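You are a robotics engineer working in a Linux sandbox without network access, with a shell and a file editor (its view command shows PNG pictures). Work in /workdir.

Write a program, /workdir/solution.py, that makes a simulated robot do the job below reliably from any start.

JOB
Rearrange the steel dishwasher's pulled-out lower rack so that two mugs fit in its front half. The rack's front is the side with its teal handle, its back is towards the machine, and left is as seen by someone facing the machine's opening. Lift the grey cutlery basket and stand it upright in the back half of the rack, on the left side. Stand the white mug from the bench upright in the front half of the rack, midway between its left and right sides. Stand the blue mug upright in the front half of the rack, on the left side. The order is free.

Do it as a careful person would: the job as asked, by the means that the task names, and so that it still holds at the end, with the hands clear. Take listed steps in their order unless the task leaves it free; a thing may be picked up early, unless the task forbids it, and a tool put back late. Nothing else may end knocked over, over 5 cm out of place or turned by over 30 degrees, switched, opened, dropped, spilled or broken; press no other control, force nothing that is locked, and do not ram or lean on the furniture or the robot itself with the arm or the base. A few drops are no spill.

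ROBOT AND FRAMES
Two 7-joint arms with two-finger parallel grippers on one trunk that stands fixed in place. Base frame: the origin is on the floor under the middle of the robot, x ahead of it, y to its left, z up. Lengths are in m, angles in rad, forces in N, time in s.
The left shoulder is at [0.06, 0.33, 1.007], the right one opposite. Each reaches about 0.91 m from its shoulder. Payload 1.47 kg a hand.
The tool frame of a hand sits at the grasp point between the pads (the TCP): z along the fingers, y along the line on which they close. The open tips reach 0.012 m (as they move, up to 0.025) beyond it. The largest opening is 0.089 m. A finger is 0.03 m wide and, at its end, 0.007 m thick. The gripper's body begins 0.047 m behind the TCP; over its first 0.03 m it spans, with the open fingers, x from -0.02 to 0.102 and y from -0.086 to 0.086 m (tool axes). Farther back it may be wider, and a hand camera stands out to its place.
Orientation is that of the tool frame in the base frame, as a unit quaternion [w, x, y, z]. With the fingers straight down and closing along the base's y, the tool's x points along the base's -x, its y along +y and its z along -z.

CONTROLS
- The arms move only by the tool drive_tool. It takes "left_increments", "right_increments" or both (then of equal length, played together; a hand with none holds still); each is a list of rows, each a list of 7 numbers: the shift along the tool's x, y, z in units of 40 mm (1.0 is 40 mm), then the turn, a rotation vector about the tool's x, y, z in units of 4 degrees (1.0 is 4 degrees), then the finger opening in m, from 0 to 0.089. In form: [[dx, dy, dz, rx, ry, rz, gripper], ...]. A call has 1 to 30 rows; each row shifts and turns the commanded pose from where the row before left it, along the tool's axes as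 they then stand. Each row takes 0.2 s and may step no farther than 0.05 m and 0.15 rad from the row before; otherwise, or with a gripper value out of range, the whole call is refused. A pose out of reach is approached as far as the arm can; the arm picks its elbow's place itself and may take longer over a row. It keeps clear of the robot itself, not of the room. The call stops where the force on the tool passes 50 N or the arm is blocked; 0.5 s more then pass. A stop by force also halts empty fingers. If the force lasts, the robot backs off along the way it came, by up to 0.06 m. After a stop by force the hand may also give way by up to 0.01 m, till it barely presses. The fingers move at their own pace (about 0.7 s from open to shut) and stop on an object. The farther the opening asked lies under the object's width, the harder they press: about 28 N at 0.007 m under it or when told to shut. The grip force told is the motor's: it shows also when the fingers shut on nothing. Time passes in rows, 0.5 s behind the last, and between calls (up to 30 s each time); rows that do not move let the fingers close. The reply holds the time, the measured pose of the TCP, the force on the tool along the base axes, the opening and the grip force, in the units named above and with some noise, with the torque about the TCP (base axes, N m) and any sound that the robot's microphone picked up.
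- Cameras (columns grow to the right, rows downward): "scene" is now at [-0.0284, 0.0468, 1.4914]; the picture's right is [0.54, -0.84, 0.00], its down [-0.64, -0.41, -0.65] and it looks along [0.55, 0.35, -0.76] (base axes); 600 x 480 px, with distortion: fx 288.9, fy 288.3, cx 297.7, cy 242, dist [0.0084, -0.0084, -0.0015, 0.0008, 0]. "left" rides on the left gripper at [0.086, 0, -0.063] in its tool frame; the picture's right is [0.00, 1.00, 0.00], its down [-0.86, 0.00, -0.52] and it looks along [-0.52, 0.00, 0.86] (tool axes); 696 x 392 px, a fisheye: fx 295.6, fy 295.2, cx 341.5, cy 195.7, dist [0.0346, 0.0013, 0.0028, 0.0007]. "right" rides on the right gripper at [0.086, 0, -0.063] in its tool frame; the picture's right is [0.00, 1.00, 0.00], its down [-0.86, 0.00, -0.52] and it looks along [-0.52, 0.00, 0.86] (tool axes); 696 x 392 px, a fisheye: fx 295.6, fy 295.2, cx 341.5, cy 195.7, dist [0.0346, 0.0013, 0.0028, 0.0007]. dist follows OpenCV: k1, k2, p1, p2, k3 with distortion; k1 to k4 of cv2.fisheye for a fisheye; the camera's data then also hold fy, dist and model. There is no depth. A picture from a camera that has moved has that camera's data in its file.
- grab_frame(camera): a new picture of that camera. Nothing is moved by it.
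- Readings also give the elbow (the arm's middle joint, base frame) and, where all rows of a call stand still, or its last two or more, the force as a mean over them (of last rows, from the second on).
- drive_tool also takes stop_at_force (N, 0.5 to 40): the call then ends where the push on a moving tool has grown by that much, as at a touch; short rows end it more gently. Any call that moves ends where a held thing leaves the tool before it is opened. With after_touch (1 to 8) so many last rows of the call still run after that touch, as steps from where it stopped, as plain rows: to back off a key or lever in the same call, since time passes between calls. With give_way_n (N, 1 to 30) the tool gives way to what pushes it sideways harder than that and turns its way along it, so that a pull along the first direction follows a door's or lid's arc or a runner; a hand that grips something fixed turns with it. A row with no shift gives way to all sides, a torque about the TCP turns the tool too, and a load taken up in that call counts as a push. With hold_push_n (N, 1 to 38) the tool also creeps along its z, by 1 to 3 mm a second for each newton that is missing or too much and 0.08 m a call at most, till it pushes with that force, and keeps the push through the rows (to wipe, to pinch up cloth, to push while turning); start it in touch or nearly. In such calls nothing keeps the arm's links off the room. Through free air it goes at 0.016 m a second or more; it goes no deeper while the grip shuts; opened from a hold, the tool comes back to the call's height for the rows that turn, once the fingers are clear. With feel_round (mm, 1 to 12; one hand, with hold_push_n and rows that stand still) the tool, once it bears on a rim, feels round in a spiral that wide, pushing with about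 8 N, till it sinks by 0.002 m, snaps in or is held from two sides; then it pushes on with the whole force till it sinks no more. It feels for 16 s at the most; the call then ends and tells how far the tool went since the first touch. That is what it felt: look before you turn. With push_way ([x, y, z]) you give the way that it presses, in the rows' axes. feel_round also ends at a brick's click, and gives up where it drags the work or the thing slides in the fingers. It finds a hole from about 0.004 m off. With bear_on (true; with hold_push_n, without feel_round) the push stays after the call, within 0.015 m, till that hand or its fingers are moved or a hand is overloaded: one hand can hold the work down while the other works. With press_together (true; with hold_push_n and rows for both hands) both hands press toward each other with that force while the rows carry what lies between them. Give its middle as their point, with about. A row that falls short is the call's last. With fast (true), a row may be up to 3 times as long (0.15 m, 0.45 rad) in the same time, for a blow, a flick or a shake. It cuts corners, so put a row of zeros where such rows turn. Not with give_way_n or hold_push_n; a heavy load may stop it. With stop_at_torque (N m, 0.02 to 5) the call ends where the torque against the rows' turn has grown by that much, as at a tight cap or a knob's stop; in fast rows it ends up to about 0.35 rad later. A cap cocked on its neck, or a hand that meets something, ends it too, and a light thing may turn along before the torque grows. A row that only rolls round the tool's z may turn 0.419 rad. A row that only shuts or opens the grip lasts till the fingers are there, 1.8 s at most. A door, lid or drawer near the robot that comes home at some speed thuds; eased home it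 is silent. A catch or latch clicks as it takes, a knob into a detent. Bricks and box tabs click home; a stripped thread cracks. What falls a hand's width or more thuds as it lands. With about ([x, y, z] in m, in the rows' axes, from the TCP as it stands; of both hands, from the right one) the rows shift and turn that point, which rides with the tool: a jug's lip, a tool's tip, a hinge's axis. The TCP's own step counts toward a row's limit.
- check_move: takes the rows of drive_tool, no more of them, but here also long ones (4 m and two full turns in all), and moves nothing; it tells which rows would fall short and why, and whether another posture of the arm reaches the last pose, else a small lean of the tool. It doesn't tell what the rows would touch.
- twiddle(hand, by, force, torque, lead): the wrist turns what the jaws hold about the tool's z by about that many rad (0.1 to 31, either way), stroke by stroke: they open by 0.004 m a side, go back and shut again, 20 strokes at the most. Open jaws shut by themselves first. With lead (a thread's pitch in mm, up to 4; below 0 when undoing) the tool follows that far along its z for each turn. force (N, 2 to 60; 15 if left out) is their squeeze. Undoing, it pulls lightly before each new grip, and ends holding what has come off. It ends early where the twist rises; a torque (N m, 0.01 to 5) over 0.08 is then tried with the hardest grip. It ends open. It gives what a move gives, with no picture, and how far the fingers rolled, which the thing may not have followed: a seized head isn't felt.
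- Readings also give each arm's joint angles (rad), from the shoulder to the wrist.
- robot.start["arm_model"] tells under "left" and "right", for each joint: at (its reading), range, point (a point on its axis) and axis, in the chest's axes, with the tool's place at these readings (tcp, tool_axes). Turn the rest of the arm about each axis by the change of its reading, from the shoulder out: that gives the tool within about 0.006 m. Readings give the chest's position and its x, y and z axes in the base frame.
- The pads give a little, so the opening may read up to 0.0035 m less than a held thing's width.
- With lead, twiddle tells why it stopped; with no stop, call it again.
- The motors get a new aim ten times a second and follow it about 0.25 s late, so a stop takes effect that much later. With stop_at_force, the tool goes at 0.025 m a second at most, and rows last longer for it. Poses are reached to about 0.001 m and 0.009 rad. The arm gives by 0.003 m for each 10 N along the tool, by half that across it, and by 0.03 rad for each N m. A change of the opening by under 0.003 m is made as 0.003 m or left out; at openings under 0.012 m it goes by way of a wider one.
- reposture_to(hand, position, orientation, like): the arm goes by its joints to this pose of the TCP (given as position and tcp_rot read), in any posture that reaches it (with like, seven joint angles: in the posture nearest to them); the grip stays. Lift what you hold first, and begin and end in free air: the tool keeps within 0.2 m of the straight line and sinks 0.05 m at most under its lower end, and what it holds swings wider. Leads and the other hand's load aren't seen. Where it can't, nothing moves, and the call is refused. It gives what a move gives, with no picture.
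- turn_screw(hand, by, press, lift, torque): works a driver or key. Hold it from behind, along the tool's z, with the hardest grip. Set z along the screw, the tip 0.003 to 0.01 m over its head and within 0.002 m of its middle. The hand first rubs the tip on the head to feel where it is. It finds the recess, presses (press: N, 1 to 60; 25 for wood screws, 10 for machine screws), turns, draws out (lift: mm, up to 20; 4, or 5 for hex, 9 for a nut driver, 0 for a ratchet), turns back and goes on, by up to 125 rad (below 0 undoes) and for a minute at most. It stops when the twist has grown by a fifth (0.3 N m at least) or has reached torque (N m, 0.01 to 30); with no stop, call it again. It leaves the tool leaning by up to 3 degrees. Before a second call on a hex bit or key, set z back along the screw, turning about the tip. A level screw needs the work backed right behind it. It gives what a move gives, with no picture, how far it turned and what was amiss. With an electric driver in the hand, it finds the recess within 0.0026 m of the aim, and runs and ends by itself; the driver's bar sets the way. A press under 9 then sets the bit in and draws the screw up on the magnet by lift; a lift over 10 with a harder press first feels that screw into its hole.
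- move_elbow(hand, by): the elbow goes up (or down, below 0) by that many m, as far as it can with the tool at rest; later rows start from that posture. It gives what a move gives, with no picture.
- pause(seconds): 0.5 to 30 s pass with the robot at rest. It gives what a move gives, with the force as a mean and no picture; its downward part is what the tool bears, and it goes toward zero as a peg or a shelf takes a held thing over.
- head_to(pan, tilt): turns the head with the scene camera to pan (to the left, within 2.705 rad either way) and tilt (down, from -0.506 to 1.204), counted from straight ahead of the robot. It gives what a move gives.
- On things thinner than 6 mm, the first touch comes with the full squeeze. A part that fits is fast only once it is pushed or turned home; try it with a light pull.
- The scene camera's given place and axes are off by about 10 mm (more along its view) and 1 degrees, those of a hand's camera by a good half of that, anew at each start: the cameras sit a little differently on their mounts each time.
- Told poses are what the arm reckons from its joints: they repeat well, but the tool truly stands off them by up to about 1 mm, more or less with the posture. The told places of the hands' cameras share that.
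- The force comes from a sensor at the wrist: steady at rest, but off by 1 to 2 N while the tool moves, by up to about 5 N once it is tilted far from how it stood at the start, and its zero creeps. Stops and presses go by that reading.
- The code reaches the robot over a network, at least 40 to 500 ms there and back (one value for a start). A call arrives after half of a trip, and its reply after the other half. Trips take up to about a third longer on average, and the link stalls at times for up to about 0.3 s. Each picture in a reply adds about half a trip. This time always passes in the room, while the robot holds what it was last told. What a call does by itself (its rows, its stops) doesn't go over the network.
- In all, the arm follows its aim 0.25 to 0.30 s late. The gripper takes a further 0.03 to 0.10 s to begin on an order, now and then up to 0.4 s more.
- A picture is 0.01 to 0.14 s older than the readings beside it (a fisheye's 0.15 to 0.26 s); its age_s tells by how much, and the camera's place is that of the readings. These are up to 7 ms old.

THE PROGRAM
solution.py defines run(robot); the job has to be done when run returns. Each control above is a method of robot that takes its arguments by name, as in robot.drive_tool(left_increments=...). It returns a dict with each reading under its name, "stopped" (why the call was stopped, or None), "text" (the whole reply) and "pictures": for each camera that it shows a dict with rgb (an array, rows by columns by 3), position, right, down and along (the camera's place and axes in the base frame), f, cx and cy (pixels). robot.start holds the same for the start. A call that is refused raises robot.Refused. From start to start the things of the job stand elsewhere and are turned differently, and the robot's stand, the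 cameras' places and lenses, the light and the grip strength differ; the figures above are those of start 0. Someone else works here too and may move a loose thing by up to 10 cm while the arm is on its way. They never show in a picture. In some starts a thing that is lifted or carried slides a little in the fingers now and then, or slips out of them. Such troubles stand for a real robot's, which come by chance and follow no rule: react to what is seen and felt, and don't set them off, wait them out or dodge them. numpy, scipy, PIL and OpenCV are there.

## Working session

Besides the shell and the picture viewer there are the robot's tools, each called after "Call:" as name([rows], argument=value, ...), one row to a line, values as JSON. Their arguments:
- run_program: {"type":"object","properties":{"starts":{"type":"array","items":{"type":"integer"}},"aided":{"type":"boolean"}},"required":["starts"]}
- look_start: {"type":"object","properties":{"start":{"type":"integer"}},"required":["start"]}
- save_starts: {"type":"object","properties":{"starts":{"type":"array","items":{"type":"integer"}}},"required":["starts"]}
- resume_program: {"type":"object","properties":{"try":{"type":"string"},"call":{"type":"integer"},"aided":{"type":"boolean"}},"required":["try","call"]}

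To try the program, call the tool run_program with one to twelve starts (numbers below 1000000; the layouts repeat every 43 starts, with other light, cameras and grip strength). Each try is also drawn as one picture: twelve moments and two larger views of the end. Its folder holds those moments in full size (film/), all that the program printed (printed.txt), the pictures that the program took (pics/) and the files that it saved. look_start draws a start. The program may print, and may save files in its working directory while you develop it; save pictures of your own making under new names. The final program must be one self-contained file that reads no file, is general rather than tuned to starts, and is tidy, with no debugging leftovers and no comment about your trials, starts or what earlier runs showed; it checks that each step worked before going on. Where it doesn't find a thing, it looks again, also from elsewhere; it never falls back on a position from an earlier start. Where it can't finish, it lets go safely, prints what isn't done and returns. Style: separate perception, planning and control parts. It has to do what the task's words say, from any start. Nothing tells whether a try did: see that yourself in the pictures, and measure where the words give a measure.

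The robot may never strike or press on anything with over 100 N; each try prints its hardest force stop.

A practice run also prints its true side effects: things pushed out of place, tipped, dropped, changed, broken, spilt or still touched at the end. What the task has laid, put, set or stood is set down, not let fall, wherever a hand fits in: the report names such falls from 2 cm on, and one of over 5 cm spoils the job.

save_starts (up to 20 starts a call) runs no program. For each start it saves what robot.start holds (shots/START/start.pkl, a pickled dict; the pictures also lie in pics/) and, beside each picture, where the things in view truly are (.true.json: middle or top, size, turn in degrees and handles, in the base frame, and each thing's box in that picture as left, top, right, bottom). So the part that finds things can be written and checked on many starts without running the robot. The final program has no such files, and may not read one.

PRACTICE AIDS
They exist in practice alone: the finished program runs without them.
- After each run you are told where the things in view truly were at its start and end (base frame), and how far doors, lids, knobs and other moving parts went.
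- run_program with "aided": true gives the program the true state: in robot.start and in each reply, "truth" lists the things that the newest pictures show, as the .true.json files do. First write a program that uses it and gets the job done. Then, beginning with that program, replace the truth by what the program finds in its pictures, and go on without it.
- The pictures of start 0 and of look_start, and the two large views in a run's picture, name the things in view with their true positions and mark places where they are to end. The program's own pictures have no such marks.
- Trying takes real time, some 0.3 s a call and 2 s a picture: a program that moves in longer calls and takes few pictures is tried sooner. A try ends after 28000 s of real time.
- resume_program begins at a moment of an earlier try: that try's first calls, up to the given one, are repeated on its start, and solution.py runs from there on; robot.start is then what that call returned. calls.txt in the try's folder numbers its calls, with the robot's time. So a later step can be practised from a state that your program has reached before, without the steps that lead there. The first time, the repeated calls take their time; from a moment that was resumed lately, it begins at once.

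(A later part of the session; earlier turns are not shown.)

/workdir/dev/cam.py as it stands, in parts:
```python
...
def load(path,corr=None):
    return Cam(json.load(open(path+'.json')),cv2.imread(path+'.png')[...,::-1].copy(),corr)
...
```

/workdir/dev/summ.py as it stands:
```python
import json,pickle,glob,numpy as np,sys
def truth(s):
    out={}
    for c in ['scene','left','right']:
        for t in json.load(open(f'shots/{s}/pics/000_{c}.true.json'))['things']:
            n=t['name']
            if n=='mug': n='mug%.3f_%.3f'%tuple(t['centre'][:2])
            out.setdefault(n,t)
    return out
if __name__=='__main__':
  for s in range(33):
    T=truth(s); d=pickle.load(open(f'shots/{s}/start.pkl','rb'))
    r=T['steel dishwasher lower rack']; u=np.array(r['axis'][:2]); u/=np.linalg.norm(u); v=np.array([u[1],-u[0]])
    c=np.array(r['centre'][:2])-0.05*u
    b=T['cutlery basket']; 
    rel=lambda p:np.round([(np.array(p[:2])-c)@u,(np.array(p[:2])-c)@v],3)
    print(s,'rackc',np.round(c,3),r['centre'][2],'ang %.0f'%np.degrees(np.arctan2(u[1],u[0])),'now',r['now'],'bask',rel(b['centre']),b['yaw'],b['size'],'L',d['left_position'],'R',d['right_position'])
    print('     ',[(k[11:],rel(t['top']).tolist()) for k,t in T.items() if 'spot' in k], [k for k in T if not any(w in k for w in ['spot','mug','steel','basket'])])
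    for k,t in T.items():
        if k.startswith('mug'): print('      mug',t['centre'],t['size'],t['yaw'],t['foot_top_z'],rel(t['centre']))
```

View /workdir/v/a.png

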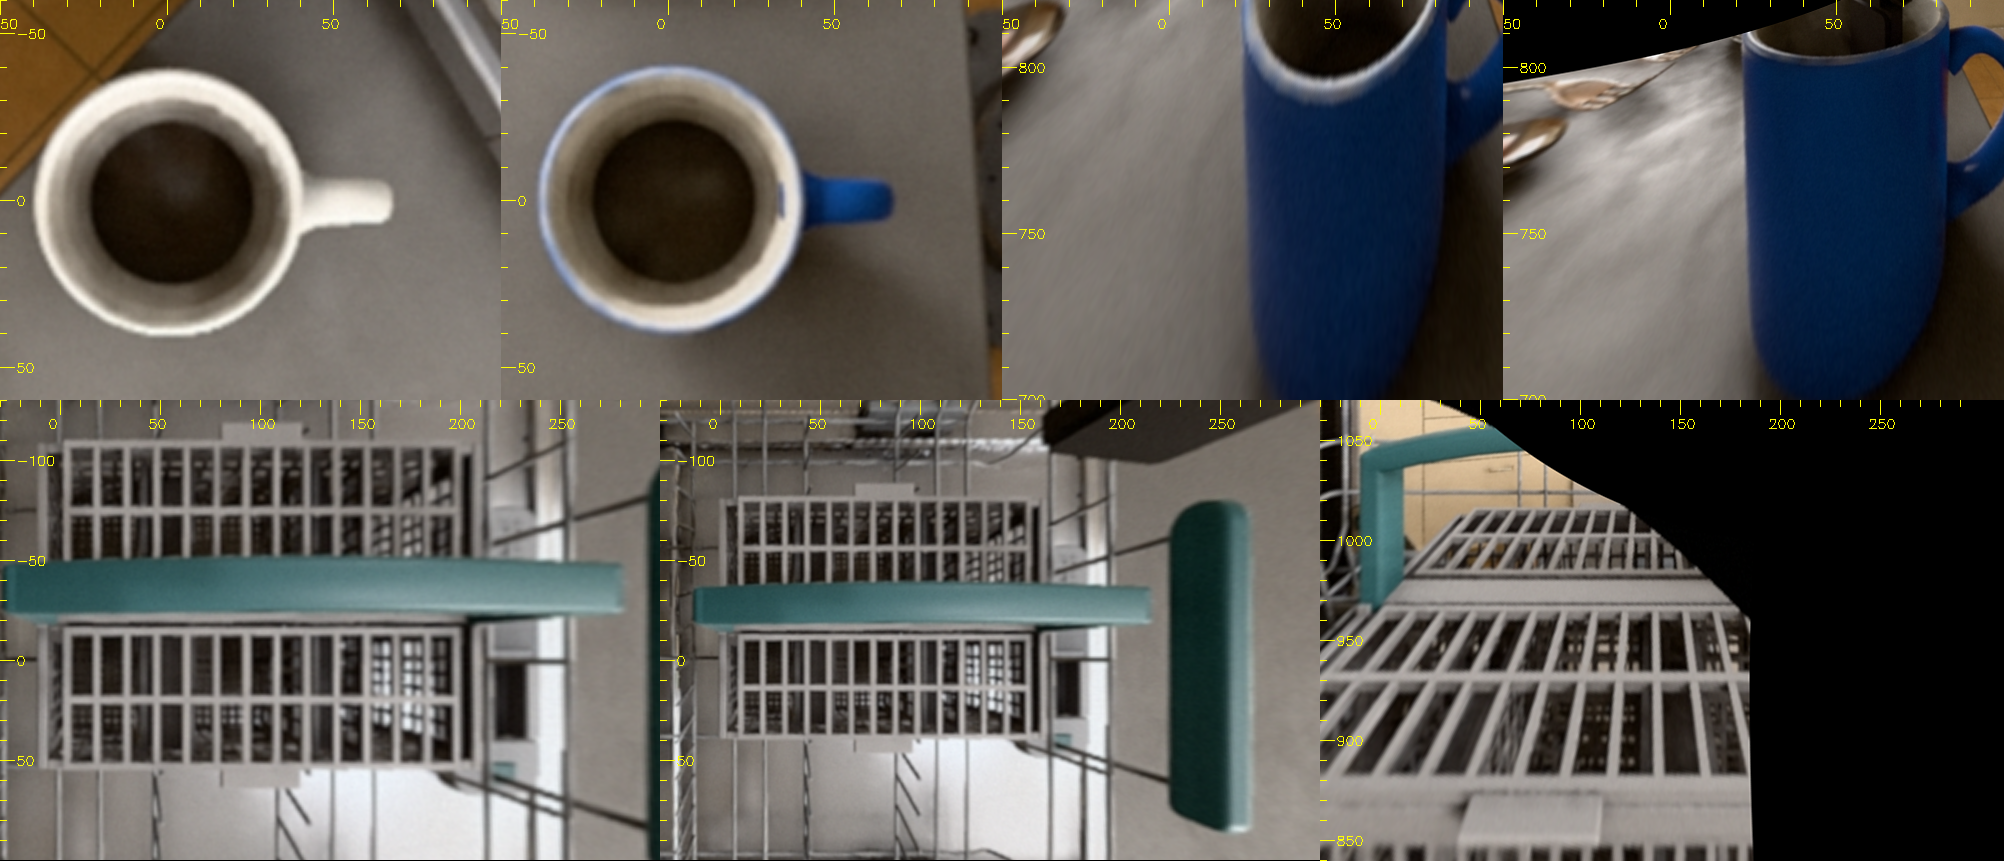

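```bash
cd /workdir && mkdir -p src && cat > src/a_head.py <<'E'
"""Moves the cutlery basket to the back of the dishwasher's lower rack and stands two mugs in front.

The left hand does the work and all the close looking; the right one is parked out of its way.
The parts below are: geometry, shapes of the things, perception, planning, control and the job.
"""
from dataclasses import dataclass
from itertools import product

import cv2
import numpy as np
from scipy.ndimage import gaussian_filter1d, maximum_filter
from scipy.optimize import least_squares
from scipy.spatial.transform import Rotation


class Trouble(Exception):
    """A step did not work out; the message says how."""


# ======================================================================================
# Geometry
# ======================================================================================

UP = np.array([0.0, 0.0, 1.0])


def unit(vectors):
    return vectors / (np.linalg.norm(vectors, axis=-1, keepdims=True) + 1e-12)


def wrap(angle):
    return (angle + np.pi) % (2 * np.pi) - np.pi


def turn(rotation_vector):
    return Rotation.from_rotvec(rotation_vector).as_matrix()


def turn_vector(matrix):
    return Rotation.from_matrix(matrix).as_rotvec()


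class Pose:
    """A place p with axes R. Calling it takes points from its own frame to its parent's."""

    def __init__(self, p=(0.0, 0.0, 0.0), R=None):
        self.p = np.array(p, float)
        self.R = np.eye(3) if R is None else np.array(R, float)

    @staticmethod
    def upright(p, yaw=0.0):
        return Pose(p, turn(yaw * UP))

    @staticmethod
    def fingers_down(p, yaw, lean=0.0):
        """A tool pose with its camera toward yaw; lean tips the fingers that way."""
        return Pose(p, turn(yaw * UP) @ np.diag([1.0, -1.0, -1.0]) @ turn([0.0, lean, 0.0]))

    def __call__(self, points):
        return np.asarray(points, float) @ self.R.T + self.p

    def __matmul__(self, other):
        return Pose(self(other.p), self.R @ other.R)

    def inverse(self):
        return Pose(-self.p @ self.R, self.R.T)

    def shifted(self, shift):
        """Shifted along the parent's axes."""
        return Pose(self.p + shift, self.R)

    def nudged(self, change):
        """Shifted by change[:3] along, and turned by change[3:] about, its own axes."""
        return self @ Pose(change[:3], turn(change[3:]))

    @property
    def yaw(self):
        return np.arctan2(self.R[1, 0], self.R[0, 0])

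    @property
    def tilt(self):
        return np.arccos(np.clip(self.R[2, 2], -1.0, 1.0))


def along_segments(segments, spacing):
    """Points along straight segments, and the direction at each."""
    points, directions = [], []
    for start, end in np.array(segments, float):
        count = max(2, int(round(np.linalg.norm(end - start) / spacing)) + 1)
        points.append(np.linspace(start, end, count))
        directions.append(np.tile(unit(end - start), (count, 1)))
    return np.vstack(points), np.vstack(directions)


def circle(radius, height, count=36):
    angles = np.linspace(0.0, 2 * np.pi, count, endpoint=False)
    return np.c_[radius * np.cos(angles), radius * np.sin(angles), np.full(count, height)]


def box_skin(low, high, spacing=0.012):
    """Points all over the faces of a box."""
    axes = [np.linspace(a, b, max(2, int((b - a) / spacing) + 2)) for a, b in zip(low, high)]
    grid = np.stack(np.meshgrid(*axes), -1).reshape(-1, 3)
    return grid[(np.isclose(grid, low) | np.isclose(grid, high)).any(axis=1)]


def gap_to_boxes(points, boxes):
    """The least distance from any point to any box (low, high); below 0 if one lies inside."""
    gap = np.inf
    for low, high in boxes:
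        beyond = np.maximum(low - points, points - high)
        distance = np.linalg.norm(np.maximum(beyond, 0.0), axis=1) + np.minimum(beyond.max(axis=1), 0.0)
        gap = min(gap, distance.min(initial=np.inf))
    return gap


# ======================================================================================
# Shapes of the things
# ======================================================================================

@dataclass
class Lines:
    """Thin strokes by which a thing is known in a picture."""
    points: np.ndarray
    along: np.ndarray
    width: float
    may_be_dark: bool = False


# The rack's frame lies in the middle of its floor: x toward its front, y to the right as seen
# by someone facing the machine, z up.
RACK_HEIGHT = 0.837
BENCH_Z = -0.127
DOOR_Z = -0.054
TINE_ROWS_X = (-0.146, -0.0553, 0.0553, 0.146)
TINE_HEIGHT = 0.07
CROSS_WIRES_X = TINE_ROWS_X + (-0.2145, -0.185, -0.015, 0.015, 0.185, 0.2145)
LONG_WIRES_Y = (-0.235, -0.195, -0.078, 0.0, 0.109, 0.195, 0.235)
RAILS_Z = (0.0715, 0.131)
RACK_SIDE = 0.2565
RACK_END = 0.254
RACK_WIRES = Lines(*along_segments(
    [((x, -0.22, -0.002), (x, 0.22, -0.002)) for x in CROSS_WIRES_X]
    + [((-0.2, y, -0.002), (0.2, y, -0.002)) for y in LONG_WIRES_Y]
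    + [((-0.19, y, z), (0.19, y, z)) for y in (-RACK_SIDE, RACK_SIDE) for z in RAILS_Z], 0.015),
    width=0.0035, may_be_dark=True)
RACK_GRIP = along_segments([((0.26, -0.07, 0.185), (0.26, 0.07, 0.185))], 0.01)[0]


def rack_skin():
    """Points on what stands up from the rack's floor, and on the door's side beneath it."""
    outline = [(RACK_END, -0.21), (RACK_END, 0.21), (0.21, RACK_SIDE), (-RACK_END, RACK_SIDE),
               (-RACK_END, -RACK_SIDE), (0.21, -RACK_SIDE), (RACK_END, -0.21)]
    walls = [((*a, z), (*b, z)) for a, b in zip(outline, outline[1:]) for z in (0.03, 0.1, *RAILS_Z)]
    tines = [((x, y, 0.0), (x, y - 0.014, TINE_HEIGHT))
             for x in TINE_ROWS_X for y in 0.218 - 0.0302 * np.arange(15)]
    door = [((-0.22, y, z), (0.4, y, z)) for y in (-0.3, 0.3) for z in (-0.06, -0.035)]
    wheels = [((-0.22, y, 0.0), (0.22, y, 0.0)) for y in (-0.275, 0.275)]
    return np.vstack([along_segments(walls + tines + door + wheels, 0.008)[0],
                      box_skin((0.25, -0.085, 0.16), (0.272, 0.085, 0.205))])


RACK_SKIN = rack_skin()

# The basket's frame lies in the middle of its foot, with x along its handle. Two slots across
# its underside take a pair of tine rows.
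LID_Z = 0.129
BASKET_HANDLE_Z = 0.212
BASKET_BARS = Lines(*along_segments(
    [((x, side * 0.022, LID_Z), (x, side * 0.073, LID_Z))
     for x in np.linspace(-0.098, 0.098, 14) for side in (-1, 1)]
    + [((-0.09, y, LID_Z), (0.09, y, LID_Z)) for y in (-0.047, 0.047)], 0.015), width=0.004)
BASKET_HANDLE = Lines(*along_segments(
    [((-0.108, 0.0, BASKET_HANDLE_Z), (0.108, 0.0, BASKET_HANDLE_Z))], 0.004), width=0.019)
BASKET_BODY_SKIN = box_skin((-0.114, -0.09, 0.0), (0.114, 0.09, LID_Z + 0.003))
BASKET_HANDLE_SKIN = box_skin((-0.114, -0.01, 0.19), (0.114, 0.01, 0.219))

# A mug's frame lies in the middle of its foot, with x toward its handle.
MUG_RADIUS = 0.039
MUG_HEIGHT = 0.095
MUG_WALL_RADIUS = 0.0353
MUG_RIM = Lines(circle(0.037, MUG_HEIGHT, 48), np.cross(UP, circle(1.0, 0.0, 48)), width=0.0045)
MUG_HANDLE_TOP = np.array([[0.045, 0, 0.084], [0.051, 0, 0.085], [0.057, 0, 0.083],
                           [0.063, 0, 0.079], [0.069, 0, 0.072]])
MUG_HANDLE_BOX = (np.array([MUG_RADIUS, -0.007, 0.02]), np.array([0.078, 0.007, 0.087]))
MUG_BODY_SKIN = np.vstack([circle(MUG_RADIUS, z) for z in np.linspace(0.0, MUG_HEIGHT, 8)])
MUG_SKIN = np.vstack([MUG_BODY_SKIN, box_skin(*MUG_HANDLE_BOX)])

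# The arm and its hand.
SHOULDER = np.array([0.06, 0.33, 1.007])
WRIST_BEHIND_TOOL = 0.247
WRIST_OFFSET = 0.076
ARM_REACH = (0.16, 0.638)
FULL_OPENING = 0.089
CAMERA_IN_TOOL = np.array([0.086, 0.0, -0.063])


def finger_boxes(opening):
    """Boxes round the two fingers and their links, in the tool's frame."""
    tip = 0.025 - 0.013 * (opening / FULL_OPENING) ** 2
    boxes = []
    for half_width, thickness, back, front in ((0.015, 0.012, tip - 0.035, tip),
                                               (0.02, 0.025, -0.047, tip - 0.035),
                                               (0.02, 0.042, -0.08, -0.047)):
        for side in (-1, 1):
            inner, outer = sorted((side * opening / 2, side * (opening / 2 + thickness)))
            boxes.append((np.array([-half_width, inner, back]), np.array([half_width, outer, front])))
    return boxes


def hand_boxes(opening):
    """The fingers, the camera and the gripper's body."""
    return finger_boxes(opening) + [(np.array([-0.02, -0.04, -0.1]), np.array([0.102, 0.04, -0.047])),
                                    (np.array([-0.042, -0.06, -0.3]), np.array([0.05, 0.06, -0.075]))]


E
cat > src/b_perc.py <<'E'
# ======================================================================================
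# Perception
# ======================================================================================

class View:
    """A picture with its camera. `mount` corrects where the camera sits on the hand."""

    def __init__(self, picture, mount=np.zeros(6)):
        axes = np.array([picture["right"], picture["down"], picture["along"]], float).T
        self.told = Pose(picture["position"], Rotation.from_matrix(axes).as_matrix())
        self.pose = self.told.nudged(mount)
        self.focal = np.array([picture["f"], picture.get("fy", picture["f"])])
        self.centre = np.array([picture["cx"], picture["cy"]])
        self.distortion = np.array(picture.get("dist", np.zeros(5)), float)
        self.fisheye = picture.get("model") == "fisheye"
        rgb = cv2.GaussianBlur(np.asarray(picture["rgb"], np.float32), (0, 0), 0.6)
        red, green, blue = np.moveaxis(rgb, -1, 0)
        level = rgb.max(axis=-1) + 12.0
        self.shade = np.log(rgb.mean(axis=-1) + 15.0)
        self.teal = np.clip((np.minimum(green, blue) - red - 0.7 * abs(green - blue)) / level * 6 - 0.1, 0, 1)
        self.blue = np.clip((blue - 0.5 * (red + green) - 0.5 * abs(green - red) ** 0) / level * 5 - 1.0, 0, 1) * (blue > 1.25 * green)
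        self.open = np.zeros(self.shade.shape, np.float32)
        self.open[2:-2, 2:-2] = 1.0
        if self.fisheye:
            rows, columns = np.indices(self.shade.shape)
            self.open *= np.hypot(columns - self.centre[0], rows - self.centre[1]) < 0.475 * rgb.shape[1]

    def project(self, points, pose=None):
        pose = pose or self.pose
        x, y, z = np.moveaxis((points - pose.p) @ pose.R, -1, 0)
        k = self.distortion
        if self.fisheye:
            radius = np.hypot(x, y) + 1e-12
            angle = np.arctan2(radius, z)
            scale = angle * np.polyval([*k[3::-1], 1.0], angle ** 2) / radius
            flat = np.stack([x * scale, y * scale], -1)
        else:
            x, y = (np.clip(c / np.maximum(z, 1e-6), -1.6, 1.6) for c in (x, y))
            r2 = x * x + y * y
            scale = np.polyval([k[4], k[1], k[0], 1.0], r2)
            flat = np.stack([x * scale + 2 * k[2] * x * y + k[3] * (r2 + 2 * x * x),
                             y * scale + 2 * k[3] * x * y + k[2] * (r2 + 2 * y * y)], -1)
        return flat * self.focal + self.centre

    def read(self, layer, points):
        """The values of a layer of the picture at these points; nan where they are out of sight."""
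        pixels = self.project(points).astype(np.float32)
        flat = pixels.reshape(len(pixels), -1, 2)
        values, seen = (cv2.remap(image, flat, None, cv2.INTER_LINEAR) for image in (layer, self.open))
        return np.where(seen > 0.99, values, np.nan).reshape(pixels.shape[:-1])

    def without(self, *clouds):
        """This view with the outlines of these point clouds counted as out of sight."""
        other = object.__new__(View)
        other.__dict__.update(self.__dict__, open=self.open.copy())
        for cloud in clouds:
            outline = cv2.convexHull(self.project(cloud).astype(np.int32))
            cv2.fillConvexPoly(other.open, outline, 0.0)
            cv2.polylines(other.open, [outline], True, 0.0, 5)
        return other


def hand_view(picture, tool, opening, mount=np.zeros(6)):
    """The view of a hand's camera, less what the fingers hide."""
    return View(picture, mount).without(*(tool(box_skin(*box)) for box in finger_boxes(opening)))


def mean_seen(values, least=1):
    seen = values[~np.isnan(values)]
    return seen.mean() if len(seen) >= least else np.nan


def sweep(view, lines, frame, half, layer=None, cap=0.25, step=0.002):
    """Slides the lines over the frame's x and y, by up to `half`, and scores how well they show.

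    Returns the local bests as (score, pose), the best first.
    """
    layer = view.shade if layer is None else layer
    gap = 1.15 * lines.width
    span = (np.array(half) / step).astype(int)
    pad = np.ceil((abs(lines.points[:, :2]).max(axis=0) + gap) / step).astype(int) + 1
    xs, ys = (step * np.arange(-n, n + 1) for n in span + pad)
    total = np.zeros(2 * span + 1, np.float32)

    def window(plane, point):
        i, j = np.round(point[:2] / step).astype(int) + pad
        return plane[i:i + total.shape[0], j:j + total.shape[1]]

    def ridge(plane, point, offset):
        return window(plane, point) - (window(plane, point + offset) + window(plane, point - offset)) / 2

    for z in np.unique(lines.points[:, 2]):
        plane = view.read(layer, frame(np.stack(np.meshgrid(xs, ys, [z], indexing="ij"), -1)[:, :, 0]))
        level = lines.points[:, 2] == z
        for point, along in zip(lines.points[level], lines.along[level]):
            across = ridge(plane, point, gap * np.cross(UP, along))
            if lines.may_be_dark:
                across = np.maximum(across, -0.7 * across)
            evidence = np.clip(across, -cap / 2, cap)
            if layer is view.shade:
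                evidence -= np.minimum(abs(ridge(plane, point, gap * along)), cap)
            total += np.nan_to_num(evidence)
    total /= cap * len(lines.points)
    peaks = np.argwhere(total == maximum_filter(total, 7))
    peaks = peaks[np.argsort(-total[tuple(peaks.T)])[:12]]
    return [(total[tuple(at)], frame @ Pose([*((at - span) * step), 0.0])) for at in peaks]


def trace(view, lines, pose, reach):
    """Looks across each point of the lines for the stroke, up to `reach` to either side.

    Returns which points are in sight and which were found, with the pixel found and the
    direction across the stroke in the picture.
    """
    step, blur = 0.0004, 0.42 * lines.width
    points, along = pose(lines.points), lines.along @ pose.R.T
    across = unit(np.cross(along, points - view.pose.p))
    count, margin = int(reach / step), int(2.5 * blur / step)
    offsets = step * np.arange(-count - margin, count + margin + 1)
    strip = points[:, None] + offsets[:, None] * across[:, None]
    profile = np.mean([view.read(view.shade, strip + t * along[:, None]) for t in (-0.002, 0.0, 0.002)], axis=0)
    seen = ~np.isnan(profile).any(axis=1)
    profile = np.nan_to_num(profile - profile[:, [count + margin]])
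    response = -gaussian_filter1d(profile, blur / step, order=2, mode="nearest")[:, margin:-margin] * (blur / step) ** 2
    if lines.may_be_dark:
        response = np.maximum(response, -0.7 * response)
    best = response.argmax(axis=1)
    found = seen & (best > 0) & (best < 2 * count) & (response.max(axis=1) > 0.02)
    pixels = view.project(strip[np.arange(len(best)), best + margin])
    run = unit(view.project(points + 0.002 * along) - view.project(points))
    return seen, found, pixels, np.c_[-run[:, 1], run[:, 0]]


@dataclass
class Fit:
    pose: Pose
    support: float
    coverage: float
    mount: np.ndarray


def align(views, lines, pose, freedom, pivot=None, reaches=(0.005, 0.003, 0.002), mount_freedom=None):
    """Fits the lines to the pictures, starting from `pose`.

    `freedom` tells how far the thing may be off along and about the axes of `pivot` (by default
    its own). With `mount_freedom`, the camera's seat on the hand is fitted too.
    """
    pivot = pivot or pose
    local = pivot.inverse() @ pose
    scale = np.r_[freedom, np.zeros(6) if mount_freedom is None else mount_freedom]
    free = scale > 0

    def state(x):
        change = np.zeros(12)
        change[free] = x * scale[free]
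        cameras = [view.pose if mount_freedom is None else view.told.nudged(change[6:]) for view in views]
        return pivot.nudged(change[:6]) @ local, cameras, change[6:]

    def misses(x, traces):
        """How far, in mm, each stroke found lies from where it is expected."""
        now, cameras, _ = state(x)
        parts = []
        for view, camera, (_, found, pixels, across) in zip(views, cameras, traces):
            points = now(lines.points[found])
            error = ((view.project(points, camera) - pixels[found]) * across[found]).sum(axis=1)
            parts.append(1000 * error * np.linalg.norm(points - camera.p, axis=1) / view.focal[0])
        return np.concatenate(parts)

    x = np.zeros(free.sum())
    for reach in reaches:
        now, cameras, _ = state(x)
        for view, camera in zip(views, cameras):
            view.pose = camera
        traces = [trace(view, lines, now, reach) for view in views]
        x = least_squares(lambda x: np.r_[misses(x, traces), 0.3 * x], x, loss="cauchy", f_scale=200 * reach + 0.2).x
    seen = sum(t[0].sum() for t in traces)
    now, _, mount = state(x)
    return Fit(now, (abs(misses(x, traces)) < 1.0).sum() / max(seen, 1), seen / len(views) / len(lines.points), mount)


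LEVEL_FREEDOM = (0.01, 0.01, 0.0, 0.0, 0.0, 0.03)


def wire_direction(view):
    """The direction, up to quarter turns, in which most strokes run at the height of the rack."""
    steps = np.arange(-0.35, 0.35, 0.002)
    grid = np.stack(np.meshgrid(steps, steps, [0.0], indexing="ij"), -1)[:, :, 0]
    centre = [*(view.pose.p + 0.25 * view.pose.R[:, 2])[:2], RACK_HEIGHT]

    def order(yaw):
        plane = view.read(view.shade, Pose.upright(centre, yaw)(grid))
        total = 0.0
        for rows in (plane, plane.T):
            ridges = np.nan_to_num(np.clip(2 * rows[2:-2] - rows[:-4] - rows[4:], -0.4, 0.4))
            total += (ridges.mean(axis=1) ** 2).sum()
        return total

    return max(np.radians(np.arange(0.0, 90.0)), key=order), centre


def grip_evidence(views, rack):
    """How teal the pictures are where the rack's handle would be."""
    shares = [mean_seen(view.read(cv2.dilate(view.teal, np.ones((9, 9))), rack(RACK_GRIP)), 4) for view in views]
    return np.nanmax([0.0, *shares])


def spot_rack(view, other_views=()):
    """The rack's rough pose from a picture that shows a part of its floor, or None."""
    yaw, centre = wire_direction(view)
    choices = []
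    for quarter in range(4):
        frame = Pose.upright(centre, yaw + quarter * np.pi / 2)
        for score, pose in sweep(view, RACK_WIRES, frame, (0.36, 0.36), cap=0.15)[:3]:
            choices.append((score * (1.0 + 0.5 * grip_evidence([view, *other_views], pose)), pose))
    fit = align([view], RACK_WIRES, max(choices, key=lambda choice: choice[0])[1], LEVEL_FREEDOM)
    print('DBG spot', np.round(sorted([c[0] for c in choices])[::-1][:4], 3), round(fit.support, 2), round(fit.coverage, 2), round(grip_evidence([view, *other_views], fit.pose), 2))
    return fit.pose if fit.support > 0.3 and fit.coverage > 0.15 else None


E
cat > dev/load.py <<'E'
import sys,json,pickle,glob,time,cv2,numpy as np
sys.path.insert(0,'dev')
np.set_printoptions(suppress=True,precision=4,linewidth=160)
import os
src=''.join(open(f).read() for f in sorted(glob.glob('src/*.py')))
exec(compile(src,'all_src','exec'))
from summ import truth
def tool_of(d,side='left'):
    w,x,y,z=d[side+'_tcp_rot']; return Pose(d[side+'_position'],Rotation.from_quat([x,y,z,w]).as_matrix())
def true_rack(s):
    r=truth(s%43)['steel dishwasher lower rack']; return Pose.upright([*r['centre'][:2],0.837],np.radians(-15))@Pose([-0.0495,0,0])
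def pic(path):
    d=json.load(open(path+'.json')); d['rgb']=cv2.imread(path+'.png')[...,::-1].copy(); return d
CAMR=np.array([[0,1,0],[-0.8552,0,-0.5184],[-0.5184,0,0.8552]]).T
def hv(path,opening,mount=np.zeros(6)):
    d=pic(path); v=View(d); tool=v.told@Pose([0.0863,0,-0.0633],CAMR).inverse()
    h=hand_view(d,tool,opening,mount); h.rgb=d['rgb']; h.tool=tool; return h
def draw(v,clouds,scale=1.0):
    im=v.rgb[...,::-1].copy(); im[v.open<0.5]=im[v.open<0.5]//2+np.array([60,0,60],np.uint8)
    im=cv2.resize(im,None,fx=scale,fy=scale,interpolation=cv2.INTER_CUBIC)
    for c,col in zip(clouds,[(0,0,255),(0,255,0),(255,255,0),(0,255,255)]*3):
        for p in v.project(c).reshape(-1,2): cv2.circle(im,(int((p[0]+.5)*scale),int((p[1]+.5)*scale)),1,col,-1)
    return im
E
cat > dev/t8.py <<'E'
exec(open('dev/load.py').read())
for s in range(33):
    d=pickle.load(open(f'shots/{s}/start.pkl','rb')); t=time.time()
    v=hand_view(d['pictures']['left'],tool_of(d),0.089)
    r=spot_rack(v,[View(d['pictures']['scene']),hand_view(d['pictures']['right'],tool_of(d,'right'),0.089)])
    e=true_rack(s).inverse()@r if r else None
    print(s,None if e is None else (e.p,round(np.degrees(e.yaw),1)),round(time.time()-t,1))
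E
python3 dev/t8.py | paste - -
```

```text
DBG spot [0.262 0.26  0.213 0.18 ] 0.31 0.88 0.57	0 (array([-0.0441, -0.0012,  0.    ]), np.float64(0.8)) 2.9
DBG spot [0.483 0.474 0.299 0.278] 0.61 0.93 1.0	1 (array([ 0.0005, -0.0017,  0.    ]), np.float64(0.1)) 2.6
DBG spot [0.202 0.201 0.199 0.183] 0.44 0.54 0.19	2 (array([ 0.0003, -0.0068,  0.    ]), np.float64(0.7)) 2.5
DBG spot [0.286 0.262 0.252 0.215] 0.34 0.86 0.95	3 (array([ 0.003 , -0.0116,  0.    ]), np.float64(-0.9)) 2.7
DBG spot [0.292 0.288 0.242 0.189] 0.38 0.86 1.0	4 (array([0.0011, 0.0005, 0.    ]), np.float64(0.0)) 2.6
DBG spot [0.271 0.267 0.237 0.184] 0.34 0.84 0.99	5 (array([ 0.004 , -0.0183,  0.    ]), np.float64(-1.2)) 2.6
DBG spot [0.427 0.297 0.257 0.249] 0.48 0.87 0.85	6 (array([-0.0011, -0.0032,  0.    ]), np.float64(0.5)) 2.8
DBG spot [0.374 0.291 0.217 0.216] 0.36 0.84 1.0	7 (array([ 0.0036, -0.0056,  0.    ]), np.float64(-0.4)) 2.9
DBG spot [0.3   0.294 0.221 0.204] 0.28 0.91 1.0	8 None 2.7
DBG spot [0.367 0.353 0.235 0.23 ] 0.46 0.9 1.0	9 (array([0.002 , 0.0014, 0.    ]), np.float64(-0.2)) 2.6
DBG spot [0.249 0.194 0.161 0.159] 0.29 0.74 0.87	10 None 2.6
DBG spot [0.363 0.284 0.226 0.206] 0.37 0.91 1.0	11 (array([-0.0031,  0.003 ,  0.    ]), np.float64(0.5)) 2.7
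DBG spot [0.487 0.404 0.288 0.27 ] 0.51 0.89 1.0	12 (array([ 0.0029, -0.0001,  0.    ]), np.float64(0.5)) 2.5
DBG spot [0.446 0.342 0.266 0.264] 0.45 0.94 1.0	13 (array([-0.0024, -0.0068,  0.    ]), np.float64(-0.2)) 2.6
DBG spot [0.395 0.337 0.244 0.243] 0.59 0.89 0.91	14 (array([ 0.0035, -0.0144,  0.    ]), np.float64(-0.4)) 2.6
DBG spot [0.204 0.18  0.164 0.164] 0.45 0.6 0.17	15 (array([-0.0076, -0.0102,  0.    ]), np.float64(0.9)) 2.6
DBG spot [0.438 0.362 0.255 0.246] 0.52 0.9 1.0	16 (array([ 0.0047, -0.0059,  0.    ]), np.float64(-0.4)) 2.6
DBG spot [0.403 0.337 0.241 0.229] 0.42 0.93 0.98	17 (array([ 0.0015, -0.0031,  0.    ]), np.float64(-0.1)) 2.6
DBG spot [0.176 0.171 0.167 0.156] 0.27 0.78 0.34	18 None 2.6
DBG spot [0.372 0.303 0.224 0.194] 0.32 0.89 0.99	19 (array([ 0.0047, -0.0068,  0.    ]), np.float64(0.0)) 2.7
DBG spot [0.356 0.31  0.239 0.219] 0.41 0.93 0.89	20 (array([-0.0016, -0.    ,  0.    ]), np.float64(-0.0)) 2.6
DBG spot [0.436 0.423 0.384 0.244] 0.51 0.89 1.0	21 (array([-0.0056,  0.0014,  0.    ]), np.float64(0.3)) 2.6
DBG spot [0.311 0.281 0.224 0.209] 0.32 0.91 0.69	22 (array([-0.0438, -0.0029,  0.    ]), np.float64(0.3)) 2.6
DBG spot [0.434 0.395 0.386 0.263] 0.52 0.93 1.0	23 (array([0.0043, 0.0007, 0.    ]), np.float64(0.2)) 2.6
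DBG spot [0.352 0.3   0.205 0.195] 0.33 0.81 0.91	24 (array([0.011 , 0.0011, 0.    ]), np.float64(-0.5)) 2.6
DBG spot [0.401 0.356 0.25  0.237] 0.45 0.91 1.0	25 (array([-0.0005,  0.0024,  0.    ]), np.float64(-0.1)) 2.6
DBG spot [0.433 0.334 0.271 0.251] 0.48 0.95 1.0	26 (array([ 0.0022, -0.004 ,  0.    ]), np.float64(0.3)) 2.6
DBG spot [0.332 0.298 0.22  0.218] 0.36 0.94 1.0	27 (array([0.0133, 0.0021, 0.    ]), np.float64(-0.8)) 2.7
DBG spot [0.473 0.341 0.259 0.252] 0.51 0.85 1.0	28 (array([0.0072, 0.0064, 0.    ]), np.float64(-0.0)) 2.6
DBG spot [0.288 0.265 0.224 0.176] 0.35 0.93 1.0	29 (array([-0.0033,  0.0043,  0.    ]), np.float64(0.1)) 2.6
DBG spot [0.322 0.239 0.224 0.202] 0.41 0.84 0.65	30 (array([-0.003 , -0.0079,  0.    ]), np.float64(-0.4)) 2.5
DBG spot [0.467 0.288 0.271 0.262] 0.45 0.91 1.0	31 (array([-0.002 ,  0.0019,  0.    ]), np.float64(0.2)) 2.8
DBG spot [0.309 0.298 0.269 0.193] 0.48 0.85 1.0	32 (array([ 0.0051, -0.0026,  0.    ]), np.float64(0.6)) 2.8
```

```bash
cd /workdir; ls -la . src dev runs; cat src/a_head.py
```

```text
.:
total 40
drwxr-xr-x  9 agent agent 4096 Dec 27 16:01 .
drwxr-xr-x 22 root  root  4096 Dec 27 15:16 ..
drwxr-xr-x  2 agent agent 4096 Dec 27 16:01 dev
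drwxr-xr-x  2 agent agent 4096 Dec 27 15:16 pics
drwxr-xr-x  8 agent agent 4096 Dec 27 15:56 runs
drwxr-xr-x 35 agent agent 4096 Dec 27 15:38 shots
-rw-r--r--  1 agent agent 3952 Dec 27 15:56 solution.py
drwxr-xr-x  2 agent agent 4096 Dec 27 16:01 src
drwxr-xr-x  3 agent agent 4096 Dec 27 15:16 start0
drwxr-xr-x  2 agent agent 4096 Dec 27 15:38 v

dev:
total 88
drwxr-xr-x 2 agent agent 4096 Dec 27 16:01 .
drwxr-xr-x 9 agent agent 4096 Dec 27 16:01 ..
-rw-r--r-- 1 agent agent 2120 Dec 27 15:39 base.py
-rw-r--r-- 1 agent agent 3388 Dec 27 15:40 cam.py
-rw-r--r-- 1 agent agent  176 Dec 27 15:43 corr0.npy
-rw-r--r-- 1 agent agent 1281 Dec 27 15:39 e1.py
-rw-r--r-- 1 agent agent 1084 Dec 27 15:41 e2.py
-rw-r--r-- 1 agent agent 1300 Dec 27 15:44 e3.py
-rw-r--r-- 1 agent agent 1832 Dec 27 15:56 e4.py
-rw-r--r-- 1 agent agent 1379 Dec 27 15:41 kin.py
-rw-r--r-- 1 agent agent 1334 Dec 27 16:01 load.py
-rw-r--r-- 1 agent agent  851 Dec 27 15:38 mont.py
-rw-r--r-- 1 agent agent 1195 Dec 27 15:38 summ.py
-rw-r--r-- 1 agent agent  599 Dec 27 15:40 t1.py
-rw-r--r-- 1 agent agent 1161 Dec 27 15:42 t2.py
-rw-r--r-- 1 agent agent 1711 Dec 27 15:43 t3.py
-rw-r--r-- 1 agent agent 2695 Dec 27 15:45 t4.py
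-rw-r--r-- 1 agent agent 1997 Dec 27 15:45 t5.py
-rw-r--r-- 1 agent agent 1269 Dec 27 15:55 t6.py
-rw-r--r-- 1 agent agent 1287 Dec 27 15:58 t7.py
-rw-r--r-- 1 agent agent  424 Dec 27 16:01 t8.py
-rw-r--r-- 1 agent agent  320 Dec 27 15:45 x1.npy

runs:
total 32
drwxr-xr-x 8 agent agent 4096 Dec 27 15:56 .
drwxr-xr-x 9 agent agent 4096 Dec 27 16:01 ..
drwxr-xr-x 3 agent agent 4096 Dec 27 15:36 002_start1
drwxr-xr-x 4 agent agent 4096 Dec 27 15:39 004_start0
drwxr-xr-x 4 agent agent 4096 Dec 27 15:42 005_start2
drwxr-xr-x 4 agent agent 4096 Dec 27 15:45 006_start1
drwxr-xr-x 4 agent agent 4096 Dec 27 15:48 007_start1
drwxr-xr-x 4 agent agent 4096 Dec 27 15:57 008_start1

src:
total 32
drwxr-xr-x 2 agent agent  4096 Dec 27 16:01 .
drwxr-xr-x 9 agent agent  4096 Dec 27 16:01 ..
-rw-r--r-- 1 agent agent  8464 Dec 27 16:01 a_head.py
-rw-r--r-- 1 agent agent 10611 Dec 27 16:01 b_perc.py
"""Moves the cutlery basket to the back of the dishwasher's lower rack and stands two mugs in front.

The left hand does the work and all the close looking; the right one is parked out of its way.
The parts below are: geometry, shapes of the things, perception, planning, control and the job.
"""
from dataclasses import dataclass
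from itertools import product

import cv2
import numpy as np
from scipy.ndimage import gaussian_filter1d, maximum_filter
from scipy.optimize import least_squares
from scipy.spatial.transform import Rotation


class Trouble(Exception):
    """A step did not work out; the message says how."""


# ======================================================================================
# Geometry
# ======================================================================================

UP = np.array([0.0, 0.0, 1.0])


def unit(vectors):
    return vectors / (np.linalg.norm(vectors, axis=-1, keepdims=True) + 1e-12)


def wrap(angle):
    return (angle + np.pi) % (2 * np.pi) - np.pi


def turn(rotation_vector):
    return Rotation.from_rotvec(rotation_vector).as_matrix()


def turn_vector(matrix):
    return Rotation.from_matrix(matrix).as_rotvec()


class Pose:
    """A place p with axes R. Calling it takes points from its own frame to its parent's."""

    def __init__(self, p=(0.0, 0.0, 0.0), R=None):
        self.p = np.array(p, float)
        self.R = np.eye(3) if R is None else np.array(R, float)

    @staticmethod
    def upright(p, yaw=0.0):
        return Pose(p, turn(yaw * UP))

    @staticmethod
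    def fingers_down(p, yaw, lean=0.0):
        """A tool pose with its camera toward yaw; lean tips the fingers that way."""
        return Pose(p, turn(yaw * UP) @ np.diag([1.0, -1.0, -1.0]) @ turn([0.0, lean, 0.0]))

    def __call__(self, points):
        return np.asarray(points, float) @ self.R.T + self.p

    def __matmul__(self, other):
        return Pose(self(other.p), self.R @ other.R)

    def inverse(self):
        return Pose(-self.p @ self.R, self.R.T)

    def shifted(self, shift):
        """Shifted along the parent's axes."""
        return Pose(self.p + shift, self.R)

    def nudged(self, change):
        """Shifted by change[:3] along, and turned by change[3:] about, its own axes."""
        return self @ Pose(change[:3], turn(change[3:]))

    @property
    def yaw(self):
        return np.arctan2(self.R[1, 0], self.R[0, 0])

    @property
    def tilt(self):
        return np.arccos(np.clip(self.R[2, 2], -1.0, 1.0))


def along_segments(segments, spacing):
    """Points along straight segments, and the direction at each."""
    points, directions = [], []
    for start, end in np.array(segments, float):
        count = max(2, int(round(np.linalg.norm(end - start) / spacing)) + 1)
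        points.append(np.linspace(start, end, count))
        directions.append(np.tile(unit(end - start), (count, 1)))
    return np.vstack(points), np.vstack(directions)


def circle(radius, height, count=36):
    angles = np.linspace(0.0, 2 * np.pi, count, endpoint=False)
    return np.c_[radius * np.cos(angles), radius * np.sin(angles), np.full(count, height)]


def box_skin(low, high, spacing=0.012):
    """Points all over the faces of a box."""
    axes = [np.linspace(a, b, max(2, int((b - a) / spacing) + 2)) for a, b in zip(low, high)]
    grid = np.stack(np.meshgrid(*axes), -1).reshape(-1, 3)
    return grid[(np.isclose(grid, low) | np.isclose(grid, high)).any(axis=1)]


def gap_to_boxes(points, boxes):
    """The least distance from any point to any box (low, high); below 0 if one lies inside."""
    gap = np.inf
    for low, high in boxes:
        beyond = np.maximum(low - points, points - high)
        distance = np.linalg.norm(np.maximum(beyond, 0.0), axis=1) + np.minimum(beyond.max(axis=1), 0.0)
        gap = min(gap, distance.min(initial=np.inf))
    return gap


# ======================================================================================
# Shapes of the things
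# ======================================================================================

@dataclass
class Lines:
    """Thin strokes by which a thing is known in a picture."""
    points: np.ndarray
    along: np.ndarray
    width: float
    may_be_dark: bool = False


# The rack's frame lies in the middle of its floor: x toward its front, y to the right as seen
# by someone facing the machine, z up.
RACK_HEIGHT = 0.837
BENCH_Z = -0.127
DOOR_Z = -0.054
TINE_ROWS_X = (-0.146, -0.0553, 0.0553, 0.146)
TINE_HEIGHT = 0.07
CROSS_WIRES_X = TINE_ROWS_X + (-0.2145, -0.185, -0.015, 0.015, 0.185, 0.2145)
LONG_WIRES_Y = (-0.235, -0.195, -0.078, 0.0, 0.109, 0.195, 0.235)
RAILS_Z = (0.0715, 0.131)
RACK_SIDE = 0.2565
RACK_END = 0.254
RACK_WIRES = Lines(*along_segments(
    [((x, -0.22, -0.002), (x, 0.22, -0.002)) for x in CROSS_WIRES_X]
    + [((-0.2, y, -0.002), (0.2, y, -0.002)) for y in LONG_WIRES_Y]
    + [((-0.19, y, z), (0.19, y, z)) for y in (-RACK_SIDE, RACK_SIDE) for z in RAILS_Z], 0.015),
    width=0.0035, may_be_dark=True)
RACK_GRIP = along_segments([((0.26, -0.07, 0.185), (0.26, 0.07, 0.185))], 0.01)[0]


def rack_skin():
    """Points on what stands up from the rack's floor, and on the door's side beneath it."""
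    outline = [(RACK_END, -0.21), (RACK_END, 0.21), (0.21, RACK_SIDE), (-RACK_END, RACK_SIDE),
               (-RACK_END, -RACK_SIDE), (0.21, -RACK_SIDE), (RACK_END, -0.21)]
    walls = [((*a, z), (*b, z)) for a, b in zip(outline, outline[1:]) for z in (0.03, 0.1, *RAILS_Z)]
    tines = [((x, y, 0.0), (x, y - 0.014, TINE_HEIGHT))
             for x in TINE_ROWS_X for y in 0.218 - 0.0302 * np.arange(15)]
    door = [((-0.22, y, z), (0.4, y, z)) for y in (-0.3, 0.3) for z in (-0.06, -0.035)]
    wheels = [((-0.22, y, 0.0), (0.22, y, 0.0)) for y in (-0.275, 0.275)]
    return np.vstack([along_segments(walls + tines + door + wheels, 0.008)[0],
                      box_skin((0.25, -0.085, 0.16), (0.272, 0.085, 0.205))])


RACK_SKIN = rack_skin()

# The basket's frame lies in the middle of its foot, with x along its handle. Two slots across
# its underside take a pair of tine rows.
LID_Z = 0.129
BASKET_HANDLE_Z = 0.212
BASKET_BARS = Lines(*along_segments(
    [((x, side * 0.022, LID_Z), (x, side * 0.073, LID_Z))
     for x in np.linspace(-0.098, 0.098, 14) for side in (-1, 1)]
    + [((-0.09, y, LID_Z), (0.09, y, LID_Z)) for y in (-0.047, 0.047)], 0.015), width=0.004)
BASKET_HANDLE = Lines(*along_segments(
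    [((-0.108, 0.0, BASKET_HANDLE_Z), (0.108, 0.0, BASKET_HANDLE_Z))], 0.004), width=0.019)
BASKET_BODY_SKIN = box_skin((-0.114, -0.09, 0.0), (0.114, 0.09, LID_Z + 0.003))
BASKET_HANDLE_SKIN = box_skin((-0.114, -0.01, 0.19), (0.114, 0.01, 0.219))

# A mug's frame lies in the middle of its foot, with x toward its handle.
MUG_RADIUS = 0.039
MUG_HEIGHT = 0.095
MUG_WALL_RADIUS = 0.0353
MUG_RIM = Lines(circle(0.037, MUG_HEIGHT, 48), np.cross(UP, circle(1.0, 0.0, 48)), width=0.0045)
MUG_HANDLE_TOP = np.array([[0.045, 0, 0.084], [0.051, 0, 0.085], [0.057, 0, 0.083],
                           [0.063, 0, 0.079], [0.069, 0, 0.072]])
MUG_HANDLE_BOX = (np.array([MUG_RADIUS, -0.007, 0.02]), np.array([0.078, 0.007, 0.087]))
MUG_BODY_SKIN = np.vstack([circle(MUG_RADIUS, z) for z in np.linspace(0.0, MUG_HEIGHT, 8)])
MUG_SKIN = np.vstack([MUG_BODY_SKIN, box_skin(*MUG_HANDLE_BOX)])

# The arm and its hand.
SHOULDER = np.array([0.06, 0.33, 1.007])
WRIST_BEHIND_TOOL = 0.247
WRIST_OFFSET = 0.076
ARM_REACH = (0.16, 0.638)
FULL_OPENING = 0.089
CAMERA_IN_TOOL = np.array([0.086, 0.0, -0.063])


def finger_boxes(opening):
    """Boxes round the two fingers and their links, in the tool's frame."""
    tip = 0.025 - 0.013 * (opening / FULL_OPENING) ** 2
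    boxes = []
    for half_width, thickness, back, front in ((0.015, 0.012, tip - 0.035, tip),
                                               (0.02, 0.025, -0.047, tip - 0.035),
                                               (0.02, 0.042, -0.08, -0.047)):
        for side in (-1, 1):
            inner, outer = sorted((side * opening / 2, side * (opening / 2 + thickness)))
            boxes.append((np.array([-half_width, inner, back]), np.array([half_width, outer, front])))
    return boxes


def hand_boxes(opening):
    """The fingers, the camera and the gripper's body."""
    return finger_boxes(opening) + [(np.array([-0.02, -0.04, -0.1]), np.array([0.102, 0.04, -0.047])),
                                    (np.array([-0.042, -0.06, -0.3]), np.array([0.05, 0.06, -0.075]))]
```

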